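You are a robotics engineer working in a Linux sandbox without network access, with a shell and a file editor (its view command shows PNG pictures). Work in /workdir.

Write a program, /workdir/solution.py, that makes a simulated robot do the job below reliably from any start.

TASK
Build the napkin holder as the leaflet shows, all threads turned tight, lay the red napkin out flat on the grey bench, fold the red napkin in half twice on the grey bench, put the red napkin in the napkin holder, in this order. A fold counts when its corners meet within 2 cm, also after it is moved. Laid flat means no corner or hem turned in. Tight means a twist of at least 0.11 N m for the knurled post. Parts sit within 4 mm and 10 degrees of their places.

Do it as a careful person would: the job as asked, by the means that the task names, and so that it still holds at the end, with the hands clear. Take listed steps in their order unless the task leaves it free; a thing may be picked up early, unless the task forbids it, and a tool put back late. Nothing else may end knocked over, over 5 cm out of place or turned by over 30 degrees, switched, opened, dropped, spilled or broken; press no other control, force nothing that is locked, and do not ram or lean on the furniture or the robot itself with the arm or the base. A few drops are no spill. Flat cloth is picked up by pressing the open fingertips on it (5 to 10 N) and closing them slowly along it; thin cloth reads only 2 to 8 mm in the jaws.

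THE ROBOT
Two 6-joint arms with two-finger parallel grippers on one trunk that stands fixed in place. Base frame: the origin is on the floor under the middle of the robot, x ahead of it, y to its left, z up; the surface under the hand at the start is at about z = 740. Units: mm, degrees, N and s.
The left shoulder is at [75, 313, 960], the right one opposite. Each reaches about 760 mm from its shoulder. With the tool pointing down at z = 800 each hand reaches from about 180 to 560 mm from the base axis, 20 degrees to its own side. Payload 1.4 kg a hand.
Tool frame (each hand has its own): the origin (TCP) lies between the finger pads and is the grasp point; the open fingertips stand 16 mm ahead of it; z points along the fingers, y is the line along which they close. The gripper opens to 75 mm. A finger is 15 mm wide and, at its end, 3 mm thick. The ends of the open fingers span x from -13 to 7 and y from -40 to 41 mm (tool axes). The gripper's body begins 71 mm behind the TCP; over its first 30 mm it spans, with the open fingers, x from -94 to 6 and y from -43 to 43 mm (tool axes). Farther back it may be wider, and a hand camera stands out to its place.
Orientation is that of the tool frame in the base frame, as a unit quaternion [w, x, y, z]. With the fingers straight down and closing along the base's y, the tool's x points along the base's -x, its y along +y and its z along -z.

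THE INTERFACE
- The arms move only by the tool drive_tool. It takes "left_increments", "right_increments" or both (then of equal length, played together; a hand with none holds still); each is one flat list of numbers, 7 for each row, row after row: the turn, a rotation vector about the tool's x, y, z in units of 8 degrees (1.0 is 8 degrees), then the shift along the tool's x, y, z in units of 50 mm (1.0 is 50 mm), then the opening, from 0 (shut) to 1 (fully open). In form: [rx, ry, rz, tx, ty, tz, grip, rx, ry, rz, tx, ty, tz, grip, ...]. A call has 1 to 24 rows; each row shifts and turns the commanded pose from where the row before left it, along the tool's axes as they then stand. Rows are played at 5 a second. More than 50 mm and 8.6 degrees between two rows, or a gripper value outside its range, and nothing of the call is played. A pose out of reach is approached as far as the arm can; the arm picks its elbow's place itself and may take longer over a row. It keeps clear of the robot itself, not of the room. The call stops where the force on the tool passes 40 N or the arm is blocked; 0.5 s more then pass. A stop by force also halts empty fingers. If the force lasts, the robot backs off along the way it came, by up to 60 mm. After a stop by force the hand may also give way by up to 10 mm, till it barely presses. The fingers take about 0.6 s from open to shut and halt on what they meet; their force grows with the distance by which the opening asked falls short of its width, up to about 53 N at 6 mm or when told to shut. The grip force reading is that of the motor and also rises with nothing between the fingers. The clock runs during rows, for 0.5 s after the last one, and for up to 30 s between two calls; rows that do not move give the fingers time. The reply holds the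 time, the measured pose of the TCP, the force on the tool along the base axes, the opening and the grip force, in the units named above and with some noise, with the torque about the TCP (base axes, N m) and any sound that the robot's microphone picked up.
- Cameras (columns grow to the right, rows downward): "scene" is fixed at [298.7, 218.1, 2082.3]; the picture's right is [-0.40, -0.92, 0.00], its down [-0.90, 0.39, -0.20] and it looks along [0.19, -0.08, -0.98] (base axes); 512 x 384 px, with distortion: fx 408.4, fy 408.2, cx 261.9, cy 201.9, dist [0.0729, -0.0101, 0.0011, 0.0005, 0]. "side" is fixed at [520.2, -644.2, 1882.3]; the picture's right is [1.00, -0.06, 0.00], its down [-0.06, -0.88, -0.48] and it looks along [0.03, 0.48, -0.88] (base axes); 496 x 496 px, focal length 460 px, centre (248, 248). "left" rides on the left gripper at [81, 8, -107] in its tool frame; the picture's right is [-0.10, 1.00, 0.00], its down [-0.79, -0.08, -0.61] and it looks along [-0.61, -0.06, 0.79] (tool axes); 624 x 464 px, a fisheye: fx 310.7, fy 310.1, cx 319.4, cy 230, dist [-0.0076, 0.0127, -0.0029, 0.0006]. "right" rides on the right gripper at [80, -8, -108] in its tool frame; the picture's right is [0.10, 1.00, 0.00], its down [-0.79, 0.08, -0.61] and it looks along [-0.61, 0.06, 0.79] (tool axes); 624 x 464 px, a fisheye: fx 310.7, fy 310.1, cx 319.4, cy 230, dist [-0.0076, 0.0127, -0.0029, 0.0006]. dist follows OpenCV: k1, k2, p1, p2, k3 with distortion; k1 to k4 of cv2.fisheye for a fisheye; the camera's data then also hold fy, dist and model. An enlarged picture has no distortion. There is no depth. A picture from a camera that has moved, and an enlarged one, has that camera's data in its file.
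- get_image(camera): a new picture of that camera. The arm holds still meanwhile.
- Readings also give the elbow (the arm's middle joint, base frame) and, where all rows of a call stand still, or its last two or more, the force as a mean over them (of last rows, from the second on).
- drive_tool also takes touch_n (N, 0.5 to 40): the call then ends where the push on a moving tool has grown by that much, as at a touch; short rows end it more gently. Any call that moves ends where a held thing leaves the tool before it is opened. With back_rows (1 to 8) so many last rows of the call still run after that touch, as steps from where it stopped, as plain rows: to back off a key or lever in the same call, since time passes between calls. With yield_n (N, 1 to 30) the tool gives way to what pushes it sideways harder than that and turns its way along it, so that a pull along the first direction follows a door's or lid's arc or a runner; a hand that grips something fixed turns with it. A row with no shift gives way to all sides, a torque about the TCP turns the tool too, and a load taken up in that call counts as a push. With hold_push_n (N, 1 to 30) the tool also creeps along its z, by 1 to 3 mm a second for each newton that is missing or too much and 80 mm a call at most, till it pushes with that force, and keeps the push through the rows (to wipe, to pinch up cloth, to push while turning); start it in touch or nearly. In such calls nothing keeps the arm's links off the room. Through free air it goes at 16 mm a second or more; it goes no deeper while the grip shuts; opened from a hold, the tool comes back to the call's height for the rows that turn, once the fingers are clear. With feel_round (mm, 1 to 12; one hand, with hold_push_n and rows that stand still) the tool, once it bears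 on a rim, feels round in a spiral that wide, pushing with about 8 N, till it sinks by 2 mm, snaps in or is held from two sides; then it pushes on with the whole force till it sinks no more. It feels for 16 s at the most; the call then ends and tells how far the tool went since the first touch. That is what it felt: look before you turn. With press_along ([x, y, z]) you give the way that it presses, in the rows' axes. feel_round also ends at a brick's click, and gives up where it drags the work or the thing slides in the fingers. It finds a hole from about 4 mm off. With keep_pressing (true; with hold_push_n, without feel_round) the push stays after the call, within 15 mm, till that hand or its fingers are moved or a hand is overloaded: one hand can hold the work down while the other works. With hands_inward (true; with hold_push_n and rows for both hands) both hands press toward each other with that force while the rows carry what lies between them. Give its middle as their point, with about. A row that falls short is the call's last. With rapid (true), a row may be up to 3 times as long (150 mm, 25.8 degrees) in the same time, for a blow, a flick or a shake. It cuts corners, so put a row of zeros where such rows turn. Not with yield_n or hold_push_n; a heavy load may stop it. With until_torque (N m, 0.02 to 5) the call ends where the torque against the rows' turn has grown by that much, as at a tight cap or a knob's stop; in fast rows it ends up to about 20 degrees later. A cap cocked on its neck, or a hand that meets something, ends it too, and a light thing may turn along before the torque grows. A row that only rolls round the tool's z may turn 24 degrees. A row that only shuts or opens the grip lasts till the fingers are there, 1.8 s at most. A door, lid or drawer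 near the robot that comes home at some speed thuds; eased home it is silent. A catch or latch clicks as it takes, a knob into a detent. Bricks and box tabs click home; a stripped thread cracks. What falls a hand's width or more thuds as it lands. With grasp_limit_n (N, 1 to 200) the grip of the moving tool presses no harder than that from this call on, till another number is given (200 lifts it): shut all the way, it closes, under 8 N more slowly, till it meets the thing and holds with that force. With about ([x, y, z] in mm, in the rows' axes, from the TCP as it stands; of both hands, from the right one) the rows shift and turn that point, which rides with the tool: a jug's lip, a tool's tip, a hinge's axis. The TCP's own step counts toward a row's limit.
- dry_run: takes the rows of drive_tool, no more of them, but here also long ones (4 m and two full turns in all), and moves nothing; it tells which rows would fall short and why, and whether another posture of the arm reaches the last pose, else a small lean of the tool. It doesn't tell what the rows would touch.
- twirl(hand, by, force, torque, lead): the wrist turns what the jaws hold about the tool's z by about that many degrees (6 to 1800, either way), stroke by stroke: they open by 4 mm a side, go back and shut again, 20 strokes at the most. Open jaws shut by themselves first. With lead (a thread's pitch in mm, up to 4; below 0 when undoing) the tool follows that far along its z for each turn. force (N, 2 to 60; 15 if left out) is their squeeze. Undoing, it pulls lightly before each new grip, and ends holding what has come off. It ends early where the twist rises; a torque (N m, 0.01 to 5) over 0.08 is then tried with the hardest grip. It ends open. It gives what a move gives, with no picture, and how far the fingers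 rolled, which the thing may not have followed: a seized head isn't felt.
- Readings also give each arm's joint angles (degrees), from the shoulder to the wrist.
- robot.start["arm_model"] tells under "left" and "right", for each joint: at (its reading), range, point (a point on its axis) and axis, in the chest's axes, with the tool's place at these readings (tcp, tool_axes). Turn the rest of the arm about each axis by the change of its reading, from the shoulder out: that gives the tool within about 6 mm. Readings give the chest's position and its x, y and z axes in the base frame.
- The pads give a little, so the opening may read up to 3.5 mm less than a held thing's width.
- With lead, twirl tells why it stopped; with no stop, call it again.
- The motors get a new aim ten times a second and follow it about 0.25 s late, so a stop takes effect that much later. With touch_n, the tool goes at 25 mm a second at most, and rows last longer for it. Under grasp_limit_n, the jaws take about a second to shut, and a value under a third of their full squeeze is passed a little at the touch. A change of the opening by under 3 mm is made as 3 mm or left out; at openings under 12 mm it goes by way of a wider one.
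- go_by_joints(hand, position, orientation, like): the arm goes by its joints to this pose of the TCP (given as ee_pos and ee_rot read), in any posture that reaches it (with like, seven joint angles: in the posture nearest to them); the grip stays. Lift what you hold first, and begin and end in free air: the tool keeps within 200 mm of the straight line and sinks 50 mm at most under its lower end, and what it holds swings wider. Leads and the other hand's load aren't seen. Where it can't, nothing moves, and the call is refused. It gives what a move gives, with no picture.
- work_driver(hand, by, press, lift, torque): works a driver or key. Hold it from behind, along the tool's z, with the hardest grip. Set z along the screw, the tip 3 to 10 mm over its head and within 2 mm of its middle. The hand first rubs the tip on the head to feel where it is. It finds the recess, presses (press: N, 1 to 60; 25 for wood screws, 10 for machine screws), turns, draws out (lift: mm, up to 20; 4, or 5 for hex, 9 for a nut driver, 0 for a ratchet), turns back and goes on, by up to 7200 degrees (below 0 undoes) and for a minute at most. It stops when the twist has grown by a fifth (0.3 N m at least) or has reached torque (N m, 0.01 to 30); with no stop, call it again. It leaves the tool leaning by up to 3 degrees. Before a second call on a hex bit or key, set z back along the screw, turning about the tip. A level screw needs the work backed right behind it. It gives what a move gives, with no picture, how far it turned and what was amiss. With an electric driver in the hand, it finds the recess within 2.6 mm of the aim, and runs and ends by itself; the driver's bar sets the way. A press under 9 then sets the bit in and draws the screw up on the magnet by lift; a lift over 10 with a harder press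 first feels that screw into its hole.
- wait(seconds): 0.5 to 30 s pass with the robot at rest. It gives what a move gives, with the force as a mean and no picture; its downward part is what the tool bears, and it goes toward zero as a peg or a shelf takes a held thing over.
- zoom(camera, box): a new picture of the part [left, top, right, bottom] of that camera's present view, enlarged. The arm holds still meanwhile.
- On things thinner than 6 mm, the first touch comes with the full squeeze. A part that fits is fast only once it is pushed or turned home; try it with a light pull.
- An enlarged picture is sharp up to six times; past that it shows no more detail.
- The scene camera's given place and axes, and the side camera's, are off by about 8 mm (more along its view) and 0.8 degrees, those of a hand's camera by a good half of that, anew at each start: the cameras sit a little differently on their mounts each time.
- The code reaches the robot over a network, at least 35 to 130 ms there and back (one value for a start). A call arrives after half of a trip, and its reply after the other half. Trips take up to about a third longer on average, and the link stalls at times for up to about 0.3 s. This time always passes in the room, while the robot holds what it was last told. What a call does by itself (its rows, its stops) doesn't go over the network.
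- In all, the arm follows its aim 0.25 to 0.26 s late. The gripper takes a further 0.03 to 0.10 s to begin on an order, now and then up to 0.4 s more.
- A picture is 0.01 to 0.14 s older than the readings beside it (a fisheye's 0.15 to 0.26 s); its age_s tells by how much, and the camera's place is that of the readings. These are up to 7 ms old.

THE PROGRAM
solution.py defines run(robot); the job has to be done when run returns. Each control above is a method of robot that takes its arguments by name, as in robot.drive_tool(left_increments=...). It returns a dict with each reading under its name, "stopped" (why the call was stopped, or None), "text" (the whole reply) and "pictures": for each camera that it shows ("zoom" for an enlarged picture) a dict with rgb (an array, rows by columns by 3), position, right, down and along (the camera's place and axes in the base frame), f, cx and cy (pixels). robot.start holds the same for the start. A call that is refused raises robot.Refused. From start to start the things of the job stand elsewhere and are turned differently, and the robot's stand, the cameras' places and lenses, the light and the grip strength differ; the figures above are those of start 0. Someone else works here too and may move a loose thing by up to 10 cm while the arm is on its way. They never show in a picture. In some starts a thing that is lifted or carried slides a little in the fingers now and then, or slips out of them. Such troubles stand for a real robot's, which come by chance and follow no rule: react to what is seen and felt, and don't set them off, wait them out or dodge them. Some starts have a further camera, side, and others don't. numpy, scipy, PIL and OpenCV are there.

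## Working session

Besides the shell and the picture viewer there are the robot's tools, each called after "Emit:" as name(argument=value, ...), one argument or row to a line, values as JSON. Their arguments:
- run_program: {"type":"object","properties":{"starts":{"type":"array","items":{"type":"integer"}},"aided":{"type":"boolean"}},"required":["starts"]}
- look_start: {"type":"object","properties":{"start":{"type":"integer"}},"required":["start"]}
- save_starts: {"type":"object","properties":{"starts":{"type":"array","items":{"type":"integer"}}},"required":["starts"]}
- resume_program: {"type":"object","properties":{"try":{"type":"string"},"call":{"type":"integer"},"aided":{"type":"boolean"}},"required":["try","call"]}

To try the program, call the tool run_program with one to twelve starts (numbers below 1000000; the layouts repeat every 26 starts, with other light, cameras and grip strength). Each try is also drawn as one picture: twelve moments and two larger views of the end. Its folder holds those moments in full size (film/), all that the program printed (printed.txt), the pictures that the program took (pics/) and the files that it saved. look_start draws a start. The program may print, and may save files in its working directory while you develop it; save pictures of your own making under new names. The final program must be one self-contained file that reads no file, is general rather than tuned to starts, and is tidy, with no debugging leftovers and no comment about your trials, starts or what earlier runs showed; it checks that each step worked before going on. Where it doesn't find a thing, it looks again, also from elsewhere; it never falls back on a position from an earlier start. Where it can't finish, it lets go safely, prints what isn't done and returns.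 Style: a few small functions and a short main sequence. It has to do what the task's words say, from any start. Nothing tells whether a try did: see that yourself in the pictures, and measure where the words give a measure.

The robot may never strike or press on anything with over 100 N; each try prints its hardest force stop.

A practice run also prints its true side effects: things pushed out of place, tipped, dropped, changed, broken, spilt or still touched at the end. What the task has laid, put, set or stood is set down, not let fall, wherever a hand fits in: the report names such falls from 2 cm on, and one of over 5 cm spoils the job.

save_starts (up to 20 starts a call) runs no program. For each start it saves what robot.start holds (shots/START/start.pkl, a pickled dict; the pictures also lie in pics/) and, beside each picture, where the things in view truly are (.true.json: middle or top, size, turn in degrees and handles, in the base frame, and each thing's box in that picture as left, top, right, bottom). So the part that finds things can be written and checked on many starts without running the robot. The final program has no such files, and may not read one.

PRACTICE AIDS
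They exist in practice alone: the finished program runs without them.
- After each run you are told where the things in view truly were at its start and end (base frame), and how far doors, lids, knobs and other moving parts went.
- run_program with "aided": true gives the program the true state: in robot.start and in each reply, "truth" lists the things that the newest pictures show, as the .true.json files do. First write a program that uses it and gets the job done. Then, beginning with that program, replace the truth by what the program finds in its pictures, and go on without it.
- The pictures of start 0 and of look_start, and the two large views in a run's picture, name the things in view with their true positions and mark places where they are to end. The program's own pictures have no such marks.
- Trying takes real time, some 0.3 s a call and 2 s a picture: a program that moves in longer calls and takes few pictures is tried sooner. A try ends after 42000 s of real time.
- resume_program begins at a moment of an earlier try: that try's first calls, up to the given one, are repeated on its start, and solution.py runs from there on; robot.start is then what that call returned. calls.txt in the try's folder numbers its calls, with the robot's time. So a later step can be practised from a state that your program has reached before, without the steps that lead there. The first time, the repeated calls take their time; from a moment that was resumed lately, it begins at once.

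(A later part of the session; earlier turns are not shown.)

```bash
cd /workdir && wc -l src/*.py && ls tests runs | tail -80
```

```text
   240 src/a_geometry.py
   165 src/a_vision.py
    65 src/a_zshapes.py
   191 src/b_robot.py
   181 src/c_plan.py
   206 src/d_survey.py
   330 src/e_parts.py
   658 src/f_assemble.py
   173 src/g_cloth.py
   372 src/h_handling.py
   289 src/i_napkin.py
  2870 total
141_start33
141_start35
141_start37
141_start39
141_start42
142_start3
143_start2

tests:
air1.py
asm1.py
asm2.py
batch1.py
batch2.py
c1.py
calib.py
close.py
cloth0.py
cloth1.py
cloth2.py
cloth3.py
cloth_common.py
common.py
common_old.py
d1.py
d2.py
d3.py
dry1.py
dry2.py
dry3.py
edgelab.py
find1.py
flat1.py
flat2.py
flat3.py
flat4.py
fling1.py
fold1.py
fold2.py
fold3.py
fold4.py
fold5.py
full0.py
hang.py
hooks.py
l1.py
look3.py
meet1.py
meetlab.py
ob1.py
ob2.py
ob3.py
ob4.py
outback.py
pinch1.py
pinch2.py
pinchlab.py
pl.py
shake1.py
side1.py
spread1.py
stow1.py
stow2.py
survey.py
t1.py
t2.py
t3.py
t4.py
t5.py
t6.py
t7.py
t7c.py
t8.py
t8c.py
t9.py
twolab.py
twolab1.py
twolab2.py
w1.py
wipe.py
```

```bash
cd /workdir && cat src/h_handling.py
```

```text
# ---------------------------------------------------------------- carrying the napkin
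# Pinches hold the ends of a ridge. A ridge's pose has y along the ridge and x toward the cloth that trails.

PINCH_OPENING = 42.0
HEM_INSET, SIDE_INSET = 7.0 + PINCH_OPENING / 2, 11.0  # from the hems to the middle of a pinch, along and across its closing way
BRIM_AIM = 48.0  # the first fold's upper hem is set down so far short of the lower one, which leaves a brim of about 12 mm
PLEAT, JAM = 1.1, 4.5  # closer jaws hold no pleat, and wider ones have jammed on a pleat with a flat top
LEANS = np.arange(0, 101, 2.5)
# Balls on the forearm, the wrist and the tool, which the robot keeps from those of its other arm.
GUARDS = [np.array([(215, 0, 45, 45)]), np.array([(72, 0, -82, 33), (70, 0, -52, 31), (4, 0, -10, 48)]),
          np.array([(-92, -33, -74, 12), (-92, 0, -74, 12), (-92, 33, -74, 12), (-2, 0, -15, 33), (-44, 0, -153, 33), (92, 0, -121, 10)])]

# Where a ridge goes as the hanging cloth is pulled out: back and up from its last place, and the fingers' lean toward the cloth.
# It waits at the hang, goes through the swing at a stop per row, and slowly through the touchdown. Then the jaws open by `parting`.
# `rise` gives the shares of the way to the hang that are gone at half height, at full height, and later.
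Pull = collections.namedtuple("Pull", "hang swing touchdown parting rise", defaults=[(0.2, 0.4, 0.7)])
HEM_PULL = Pull([(359, 355, 40), (359, 335, 40)], [(231, 297, 36), (124, 202, 25), (39, 91, 12)], [(-10, 44, 7), (-20, 29, 5), (-10, 10, 3), (0, 2, 0)], 55)
ROUGH_PULL = Pull([(290, 372, 0), (290, 352, 0)], [(175, 325, 0), (80, 240, -5), (22, 130, -12), (5, 50, -15)], [(0, 13, -15)], 55)
LAP_PULL = Pull([(-125, 372, 0), (-125, 348, 0)], [(3, 300, 0), (110, 208, 0), (160, 130, 0)],
                [(105, 132, 0), (60, 110, 0), (26, 78, -5), (4, 46, -12), (-7, 24, -15), (-4, 13, -15), (0, 7, -15)], 36)
FOLD_PULL = Pull([(245, 208, 22), (245, 188, 22)], [(165, 168, 22), (100, 100, 24), (58, 46, 27)], [(28, 17, 30), (0, 10, 30)], 18)
STOW_PULL = Pull([(180, 228, 18), (180, 190, 18)], [(120, 165, 18), (66, 100, 18), (32, 46, 20)], [(12, 17, 20), (0, 8, 20)], 18, (0.05, 0.15, 0.6))


def within_reach(hand, tools, most=14.0, slack=5.0):
    """The tool poses, leaning outward about the fingertips as far as the reach needs, by `most` from one to the next."""
    tips = tools[:, :3, 3] + tools[:, :3, :3] @ FINGERTIPS
    axes = unit(np.cross((tips - shoulder(hand.side)) * [1, 1, 0], Z))

    def leant(leans):
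        turns = Rotation.from_rotvec((axes * leans[..., None]).reshape(-1, 3), degrees=True).as_matrix()
        out = np.tile(tools, (len(leans), 1, 1, 1))
        out[..., :3, :3] = turns.reshape(len(leans), -1, 3, 3) @ tools[:, :3, :3]
        out[..., :3, 3] = tips - out[..., :3, :3] @ FINGERTIPS
        return out

    room = hand.slack(leant(LEANS[:, None]))
    need = LEANS[np.argmax(room >= np.minimum(slack, room.max(0)), 0)]
    order = np.arange(len(need))
    return leant((need - most * np.abs(order[:, None] - order)).max(1)[None])[0], need


def hands_apart(rig, lefts, rights):
    """The least gap between the two arms, over pairs of tool poses: in truth, and as the robot reckons it from its motors."""
    gaps = []
    for tools in zip(lefts, rights):
        a, b = (arm_balls(hand, tool, PINCH_OPENING) for hand, tool in zip(rig.hands, tools))
        guards = [np.concatenate([*map(place_balls, arm_frames(hand.side, hand.joints(tool))[1:], GUARDS)]) for hand, tool in zip(rig.hands, tools)]
        gaps += [ball_gap(a[a[:, 3] > 7], b[b[:, 3] > 7]), ball_gap(*guards)]
    return min(gaps)


def sweep(rig, stops, step=30.0, **options):
    """Move hands together through poses, given as equally long lists."""
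    paths = {hand: [] for hand in stops}
    last = {hand: hand.aim for hand in stops}
    for goals in zip(*stops.values()):
        count = max(len(hand.line(goal, step, last[hand])) for hand, goal in zip(stops, goals))
        for hand, goal in zip(stops, goals):
            paths[hand] += [(blend(last[hand], goal, (i + 1) / count), hand.opening) for i in range(count)]
            last[hand] = goal
    return rig.drive(paths, **options)


def bench_room(room, points, overhang=0.0):
    """How far points of the bench top are from its edges and from the things on it."""
    edges = (BENCH_SIZE / 2 + overhang - np.abs(carry(inv(room.bench), points)[..., :2])).min(-1)
    things = room.clutter + [Block(room.holder, (HOLDER_HALF, HOLDER_HALF, 99)), Block(room.board, (*BOARD_HALF, 99))]
    return np.min([edges] + [block.distance(points) for block in things], 0)


def free_place(room, size, yaw, wanted, overhang=0.0):
    """A place for a rectangle of cloth, clear of other things and near a wanted point."""
    spots = carry(turn(Z, yaw), box(*(np.linspace(-s / 2, s / 2, 11) for s in size), (0,)))
    middles = box(np.arange(300, 620, 10), np.arange(-200, 240, 10), (CLOTH_Z,))
    margins = bench_room(room, middles[:, None] + spots, overhang).min(1)
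    scores = np.minimum(margins, 18 + margins / 10) - norm((middles[:, :2] - wanted) * [0.15, 0.05])
    return flat_pose(*middles[scores.argmax(), :2], yaw, CLOTH_Z)


# `skew` is that of the cloth there, to the ridge. An exact pinch is aimed by the hand's camera, and an even one has to draw in both sides alike.
# At a brim the fingers lean outward with their straight sides to the cloth, so as to take nothing but the lower layer's hem.
Pinch = collections.namedtuple("Pinch", "place closing cost skew exact even opening press brim leans",
                               defaults=(0.0, 0.0, True, False, PINCH_OPENING, 12.0, False, (0, 10, 20, 27, 38)))


class Carry:
    """A way for the hands to take the napkin by a ridge and bring that through `stops`. `pinches` gives the choices for each of its ends."""

    roll = 0.0  # the fingers' lean toward the cloth as they take it

    def __init__(self, room, pinches, inward, widest=0.0):
        self.room, self.grips, self.cost = room, {}, np.inf
        places = np.array([choices[0].place for choices in pinches])
        if len(places) == 2:
            inward = square_to(places[1] - places[0]) * np.sign(square_to(places[1] - places[0]) @ inward)
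        self.start = flat_pose(*places.mean(0), heading(inward), level(room, places.mean(0)))
        self.span = self.width = norm(places[-1] - places[0])
        self.widest = max(widest, self.span) * (len(places) - 1)
        self.pinches = {np.sign(square_to(inward) @ (choices[0].place - places.mean(0))): choices for choices in pinches}
        self.shifts = dict.fromkeys(room.rig.hands, 0.0)

    def tools(self, hand, sign, pinch, grip, span):
        righting = swivel(Z, -pinch.skew * np.clip(np.arange(len(self.stops) - 1) / 2, 0, 1))
        tools, leans = within_reach(hand, moved(self.stops[1:] @ shift(y=sign * span / 2) @ righting @ grip, self.shifts[hand]))
        return np.r_[[self.start @ shift(y=sign * self.span / 2) @ turn(Y, -self.roll) @ grip], tools], leans

    def ways(self, hand, sign, most=9):
        """The cheapest ways in which a hand can carry one end: (cost, tool poses, pinch, grip)."""
        found, outward = [], sign * self.start[:3, 1]
        options = [(pinch.cost + (lean / 13) ** 2, pinch, flat_pose(*pinch.place, heading(pinch.closing), level(self.room, pinch.place) + abs(lean) / 10)
                    @ turn(X, lean) @ turn(Z, yaw) @ DOWN @ pose(-FINGERTIPS))
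                   for pinch in self.pinches[sign] for lean in {*pinch.leans, *np.negative(pinch.leans)} for yaw in (90, -90)]
        options = [(cost + max(0, 280 - self.span) * max(0, 0.45 + outward @ tool[:3, 2]) / 4 * abs(sign), pinch, tool)
                   for cost, pinch, tool in options if not pinch.brim or (outward @ tool[:3, [0, 2]]).max() < 0]
        for cost, pinch, tool in sorted(options, key=lambda option: option[0]):
            if len(found) < most and hand.slack(tool) > 2.5:
                grip = inv(self.start @ shift(y=sign * self.span / 2)) @ tool
                tools, leans = (np.concatenate(part) for part in zip(*[self.tools(hand, sign, pinch, grip, span) for span in {self.span, self.widest}]))
                margin = hand.slack(tools).min()
                if margin > 1:
                    margin = min(margin, self.room.clearance(hand, moved(tools, (8 + self.roll / 3) * Z), pinch.opening, other=False)[0],
                                 self.room.clearance(hand, moved(tools[1:], 8 * Z), self.parting, other=False).min())
                if margin > 1:
                    found.append((cost + leans.max() / 6 + leans[-1] / 4 + 2 * max(0, 5 - margin), tools, pinch, grip))
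        return found

    def plan(self, hand=None):
        """Choose the grips, for both hands or for the given one; the cost stays infinite where there are none."""
        hands = [hand] if hand else self.room.rig.hands
        signs = [0] if hand else [hand.side * np.sign(self.stops[:, 1, 1].sum()) for hand in hands]
        for ways in sorted(itertools.product(*map(self.ways, hands, signs)), key=lambda ways: sum(way[0] for way in ways)):
            cost = sum(way[0] for way in ways)
            if cost < self.cost and len(ways) == 2:
                gap = hands_apart(self.room.rig, ways[0][1], ways[1][1])
                cost += np.inf if gap < 6 else max(0, 20 - gap) / 3
            if cost < self.cost:
                self.cost, self.grips = cost, {hand: (sign, *way[2:]) for hand, sign, way in zip(hands, signs, ways)}
        return self

    def turned(self, way):
        """Where a direction of the napkin points after the move."""
        return turn(Z, heading(self.stops[-1, :3, 1]) - heading(self.start[:3, 1]))[:2, :2] @ way

    def paths(self, first, last=None):
        return {hand: self.tools(hand, *grip, self.width)[0][first:last] for hand, grip in self.grips.items()}

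    def approach(self, cloth, openings):
        """Bring the hands over their places, and see that the napkin still lies there."""
        require(self.grips, "the hands cannot reach the napkin")
        for hand, path in self.paths(0, 1).items():
            travel(self.room, hand, moved(backed(path[0], 25), 25 * Z), openings[hand])
        require(lies_still(self.room, cloth), "the napkin has been moved")


class Drape(Carry):
    """Pinch the napkin, lift it till it hangs, and pull it out on the bench. As the jaws open, the trailing finger stands still."""

    def __init__(self, room, pinches, inward, end, pull, widest=0.0):
        super().__init__(room, pinches, inward, widest)
        self.end, self.pull, self.parting = end, pull, pull.parting
        back, height, lean = pull.hang[0]
        lift = [blend(self.start, end @ shift(back), share) @ shift(z=z) @ turn(Y, -share * lean)
                for share, z in zip((0, 0, *pull.rise, 1), (0, 50, 0.55 * height, *[height + 25] * 3))]
        lay = [end @ shift(x, 0, z) @ turn(Y, -lean) for x, z, lean in pull.hang + pull.swing + pull.touchdown]
        self.stops = np.array(lift + lay + [lay[-1] @ shift(-pull.parting / 2, 0, z) for z in (0, 50)])

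    def held(self):
        return all(hand.width > PLEAT for hand in self.grips)

    def take(self, cloth):
        """Returns by how much the hands' own cameras corrected their places, or nothing if a hand has no hold."""
        return take_pleats(self.room.rig, cloth, {hand: (path[0], self.grips[hand][1]) for hand, path in self.paths(0, 1).items()})

    def through(self, first, last, step):
        """Go through stops; where the robot halts on the way, go on from the next one."""
        hand = next(iter(self.grips))
        for _ in range(3):
            if not sweep(self.room.rig, self.paths(first, last), step):
                break
            path = self.paths(first, last)[hand]
            first += min(len(path) - 1, norm(path[:, :3, 3] - at(hand.pose)).argmin() + 1)

    def play(self, cloth):
        rig, landing = self.room.rig, 8 + len(self.pull.swing)
        self.approach(cloth, {hand: grip[1].opening for hand, grip in self.grips.items()})
        shifts = self.take(cloth)
        require(shifts, "a pinch did not take")
        self.shifts = shifts
        self.through(1, 6, 40)
        if self.widest > self.span and self.held():
            self.stretch()
        self.through(6, 7, 30)
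        rig.update(rig.robot.wait(seconds=1.0))
        watch_hang(self)
        self.through(7, 8, 15)
        rig.drive({hand: [(tool, 0) for tool in path] for hand, path in self.paths(8, landing).items()}, rapid=True)
        self.land(landing)
        print("   down", [hand.width for hand in self.grips])
        watch_down(self)
        self.leave()

    def land(self, first):
        self.through(first, -2, 14)

    def stretch(self):
        """Move the hands apart till the soft arms begin to lag, as the cloth between them comes taut."""
        left, right = self.room.rig.hands
        lags = [norm(at(left.aim) - at(right.aim)) - norm(at(left.pose) - at(right.pose))]
        while self.width < self.widest and self.held() and lags[-1] < min(lags) + 7:
            self.width = min(self.width + 12, self.widest)
            sweep(self.room.rig, self.paths(5, 6))
            lags.append(norm(at(left.aim) - at(right.aim)) - norm(at(left.pose) - at(right.pose)))
        self.width -= max(0, lags[-1] - min(lags) - 5)

    def leave(self):
        rig, paths, shares = self.room.rig, self.paths(-3), np.linspace(0, 1, 2 + self.parting // 15)[1:]
        opening = {hand: [(blend(*path[:2], share), share * self.parting) for share in shares] for hand, path in paths.items()}
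        rising = {hand: [(blend(*path[1:], share), self.parting) for share in (0, 0.4, 1)] for hand, path in paths.items()}
        if rig.drive({hand: opening[hand] + rising[hand] for hand in paths}):
            rig.drive({hand: rising[hand][:1] * 3 + rising[hand] for hand in paths})
        rig.drive({hand: [(path[-1], max(self.parting, PINCH_OPENING))] * 2 for hand, path in paths.items()})


class Lap(Drape):
    """Fold a flat napkin: lift it by its near hem, lay the lower half out away from the robot, and bring the held hem back over that."""

    def take(self, cloth):
        self.stripes = cloth.lengthwise(self.start @ shift(-HEM_INSET))
        return super().take(cloth)

    def land(self, first):
        with contextlib.suppress(Mishap):
            hem, stripes = lower_hem(self.room, self.end)
            end = hem @ shift(BRIM_AIM, wave_shift(stripes / self.stripes))
            print("   lower hem", untwist(inv(self.end) @ end))
            require(np.all(np.less(apart(end, self.end), (70, 10))), "the lower half lies askew")
            self.stops[first:], self.end = end @ inv(self.end) @ self.stops[first:], end
        self.through(first, -4, 25)
        self.through(-4, -2, 8)


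class Scoop(Drape):
    """Take a folded napkin by its last fold: the lower finger skims the bench and gets under the fold as the jaws shut."""

    roll = 28.0
    bite = ((-8, 30), (-2, 26), (4, 20), (8, 14), (10, 0), (10, 0), (10, 0))  # the lower fingertip's way from the fold, and the opening

    def take(self, cloth):
        rig, paths, shifts = self.room.rig, self.paths(0, 1), dict.fromkeys(self.grips, np.zeros(3))

        def tool(hand, ahead, opening, rise):
            return moved(paths[hand][0], self.start[:3, :3] @ (ahead * X + turn(Y, -self.roll)[:3, 0] * max(opening, 3) / 2 + rise * Z) + shifts[hand])

        sweep(rig, {hand: [tool(hand, *self.bite[0], 8)] for hand in paths}, 20)
        rig.settle({hand: tool(hand, *self.bite[0], 8) for hand in paths}, 2.0, 1)
        shifts = {hand: seen_shift(hand, cloth, self.grips[hand][1].place, shifts[hand]) for hand in paths}
        rig.settle({hand: tool(hand, *self.bite[0], 4) for hand in paths}, 1.3, 3)
        lags = {hand: at(hand.aim) - at(tool(hand, *self.bite[0], 4)) for hand in paths}
        watch_pinch(rig, 'before')
        steps = [(*self.bite[0], rise, force) for rise, force in ((2, 0), (0, 0), (-1, 1.5), (-1, 3))] + [(*step, -1, 3) for step in self.bite[1:]]
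        rows = {hand: [(hand.pushing(moved(tool(hand, ahead, opening, rise), lags[hand]), -force * Z, FINGERTIPS), opening) for ahead, opening, rise, force in steps] for hand in paths}
        stop = rig.drive(rows)
        if stop:
            rig.drive({hand: rows[hand][-4:] for hand in paths})
        wait_for_squeeze(rig, paths)
        print("   scooped", stop and stop[:60], [hand.width for hand in paths])
        watch_pinch(rig, 'shut')
        self.shifts, bites = shifts, {hand: [moved(hand.pose, 4 * Z)] for hand in paths}
        if self.held():
            self.through(1, 2, 25)
        if not self.held():
            sweep(rig, bites, 15)
        return shifts if self.held() else {}


class Slide(Carry):
    """Press a fingertip of each hand on the napkin at two spots, and move these on the bench: both by a motion, or apart till they are `widest`."""

    parting = 0

    def __init__(self, room, spots, motion=np.eye(4), widest=0.0):
        along = unit(spots[1] - spots[0])
        super().__init__(room, [[Pinch(spot, turn(Z, by)[:2, :2] @ along, opening=0) for by in (0, 30, 60, 90, 120, 150)] for spot in spots], square_to(along), widest)
        shares = np.linspace(0, 1, 2 + int(apart(self.start, motion @ self.start)[1] / 5))
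        self.stops = np.array([blend(self.start, motion @ self.start, share) for share in shares])

    def play(self, cloth):
        rig, paths = self.room.rig, self.paths(0)
        self.approach(cloth, dict.fromkeys(paths, 0))
        for width in np.arange(self.widest, self.span, -8)[::-1]:
            self.width = width
            paths = {hand: [*paths[hand], *path] for hand, path in self.paths(-1).items()}
        sweep(rig, {hand: [moved(path[0], 6 * Z)] for hand, path in paths.items()}, 20)
        rig.settle({hand: moved(path[0], 6 * Z) for hand, path in paths.items()}, 2.0, 1)
        steps = [(0, 3, 0), (0, 0, 0), (0, 0, 2), (0, 0, 4), *((i, 0, 6) for i in range(len(paths[rig.left]))), (-1, 0, 6)]
        rig.drive({hand: [(hand.pushing(moved(path[i], rise * Z), -force * Z, FINGERTIPS), 0) for i, rise, force in steps] for hand, path in paths.items()})
        sweep(rig, {hand: [moved(hand.pose, rise * Z) for rise in (0, 10, 50)] for hand in paths}, 20)


def watch_hang(drape):
    pass


def watch_down(drape):
    pass


def take_pleats(rig, cloth, targets):
    """Pinch, and pinch anew where the jaws are empty, jammed, or off the middle that they are to hold; returns the corrections of all hands, or of none."""
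    shifts, drawn = {hand: np.zeros(3) for hand in targets}, dict.fromkeys(targets, 0.0)
    for tilt in (1.5, 3.0, 0.0, 1.5):
        tools = {hand: moved(tool @ pose(FINGERTIPS) @ turn(X, tilt * np.sign(tool[:2, 1] @ pinch.closing) * (not pinch.even)) @ pose(-FINGERTIPS), 4 * Z)
                 for hand, (tool, pinch) in targets.items()}
        sweep(rig, {hand: [moved(tool, shifts[hand])] for hand, tool in tools.items()}, 20)
        rig.settle({hand: moved(tool, shifts[hand]) for hand, tool in tools.items()}, 2.0, 1)
        for hand, (tool, pinch) in targets.items():
            if pinch.exact and not drawn[hand]:
                shifts[hand] = seen_shift(hand, cloth, pinch.place, shifts[hand])
        if any(hand.slack(moved(tool, shifts[hand])) < 0 for hand, tool in tools.items()):
            break
        rig.settle({hand: moved(tool, shifts[hand]) for hand, tool in tools.items()}, 1.3, 3)
        openings = {hand: hand.opening for hand in targets}
        watch_pinch(rig, 'before')
        press_and_close(rig, {hand: pinch for hand, (_, pinch) in targets.items()})
        print("   pinched", tilt, [(hand.name, hand.width) for hand in tools])
        watch_pinch(rig, 'shut')
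        for hand, (_, pinch) in list(targets.items()):
            miss = 0.0
            if pinch.even and hand.width > PLEAT:
                drawn[hand] += (openings[hand] - 14) / 2
                miss, openings[hand] = off_middle(hand, cloth, pinch, drawn[hand] + 5), 32
                shifts[hand] = shifts[hand] - np.r_[miss * pinch.closing, 0]
                print("   after", hand.name, round(miss, 1))
            if hand.width > PLEAT and (not pinch.even or abs(miss) < 5.5 and hand.width < JAM):
                shifts[hand] = shifts[hand] + np.r_[miss * pinch.closing, 0]
                del targets[hand], openings[hand]
        if not targets:
            return shifts
        let_go(rig, openings, 6)
    return {}


def watch_pinch(rig, name):
    pass


def press_and_close(rig, pinches):
    """Press the open fingertips on the cloth and close them slowly, with a jiggle that keeps the joints from sticking."""
    rests = {hand: moved(hand.aim, -6 * Z) for hand in pinches}

    def pressed(hand, width, share=1.0, jiggle=0.0):
        return hand.pushing(rests[hand], -share * pinches[hand].press * Z, FINGERTIPS) @ shift(jiggle), width

    rig.drive({hand: [pressed(hand, hand.opening, share) for share in (0, 0.3, 0.6, 1, 1)] for hand in pinches})
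    if rig.drive({hand: [pressed(hand, width, 1, 0.6 * (i % 2)) for i, width in enumerate([*np.arange(hand.opening, 11, -5)[1:], 0, 0])] for hand in pinches}):
        rig.drive({hand: [pressed(hand, hand.width)] * 2 + [pressed(hand, 0)] * 3 for hand in pinches})
    sweep(rig, {hand: [rest] for hand, rest in rests.items()}, 15)
    wait_for_squeeze(rig, pinches)


def wait_for_squeeze(rig, hands):
    for _ in range(8):
        if any(hand.squeeze < 25 and hand.width > PLEAT for hand in hands):
            rig.update(rig.robot.wait(seconds=0.7))


def let_go(rig, openings, height):
    rig.drive({hand: [(backed(hand.aim, by), width) for by, width in ((6, hand.opening), (6, opening), (6, opening), (height, opening))]
               for hand, opening in openings.items()})
```

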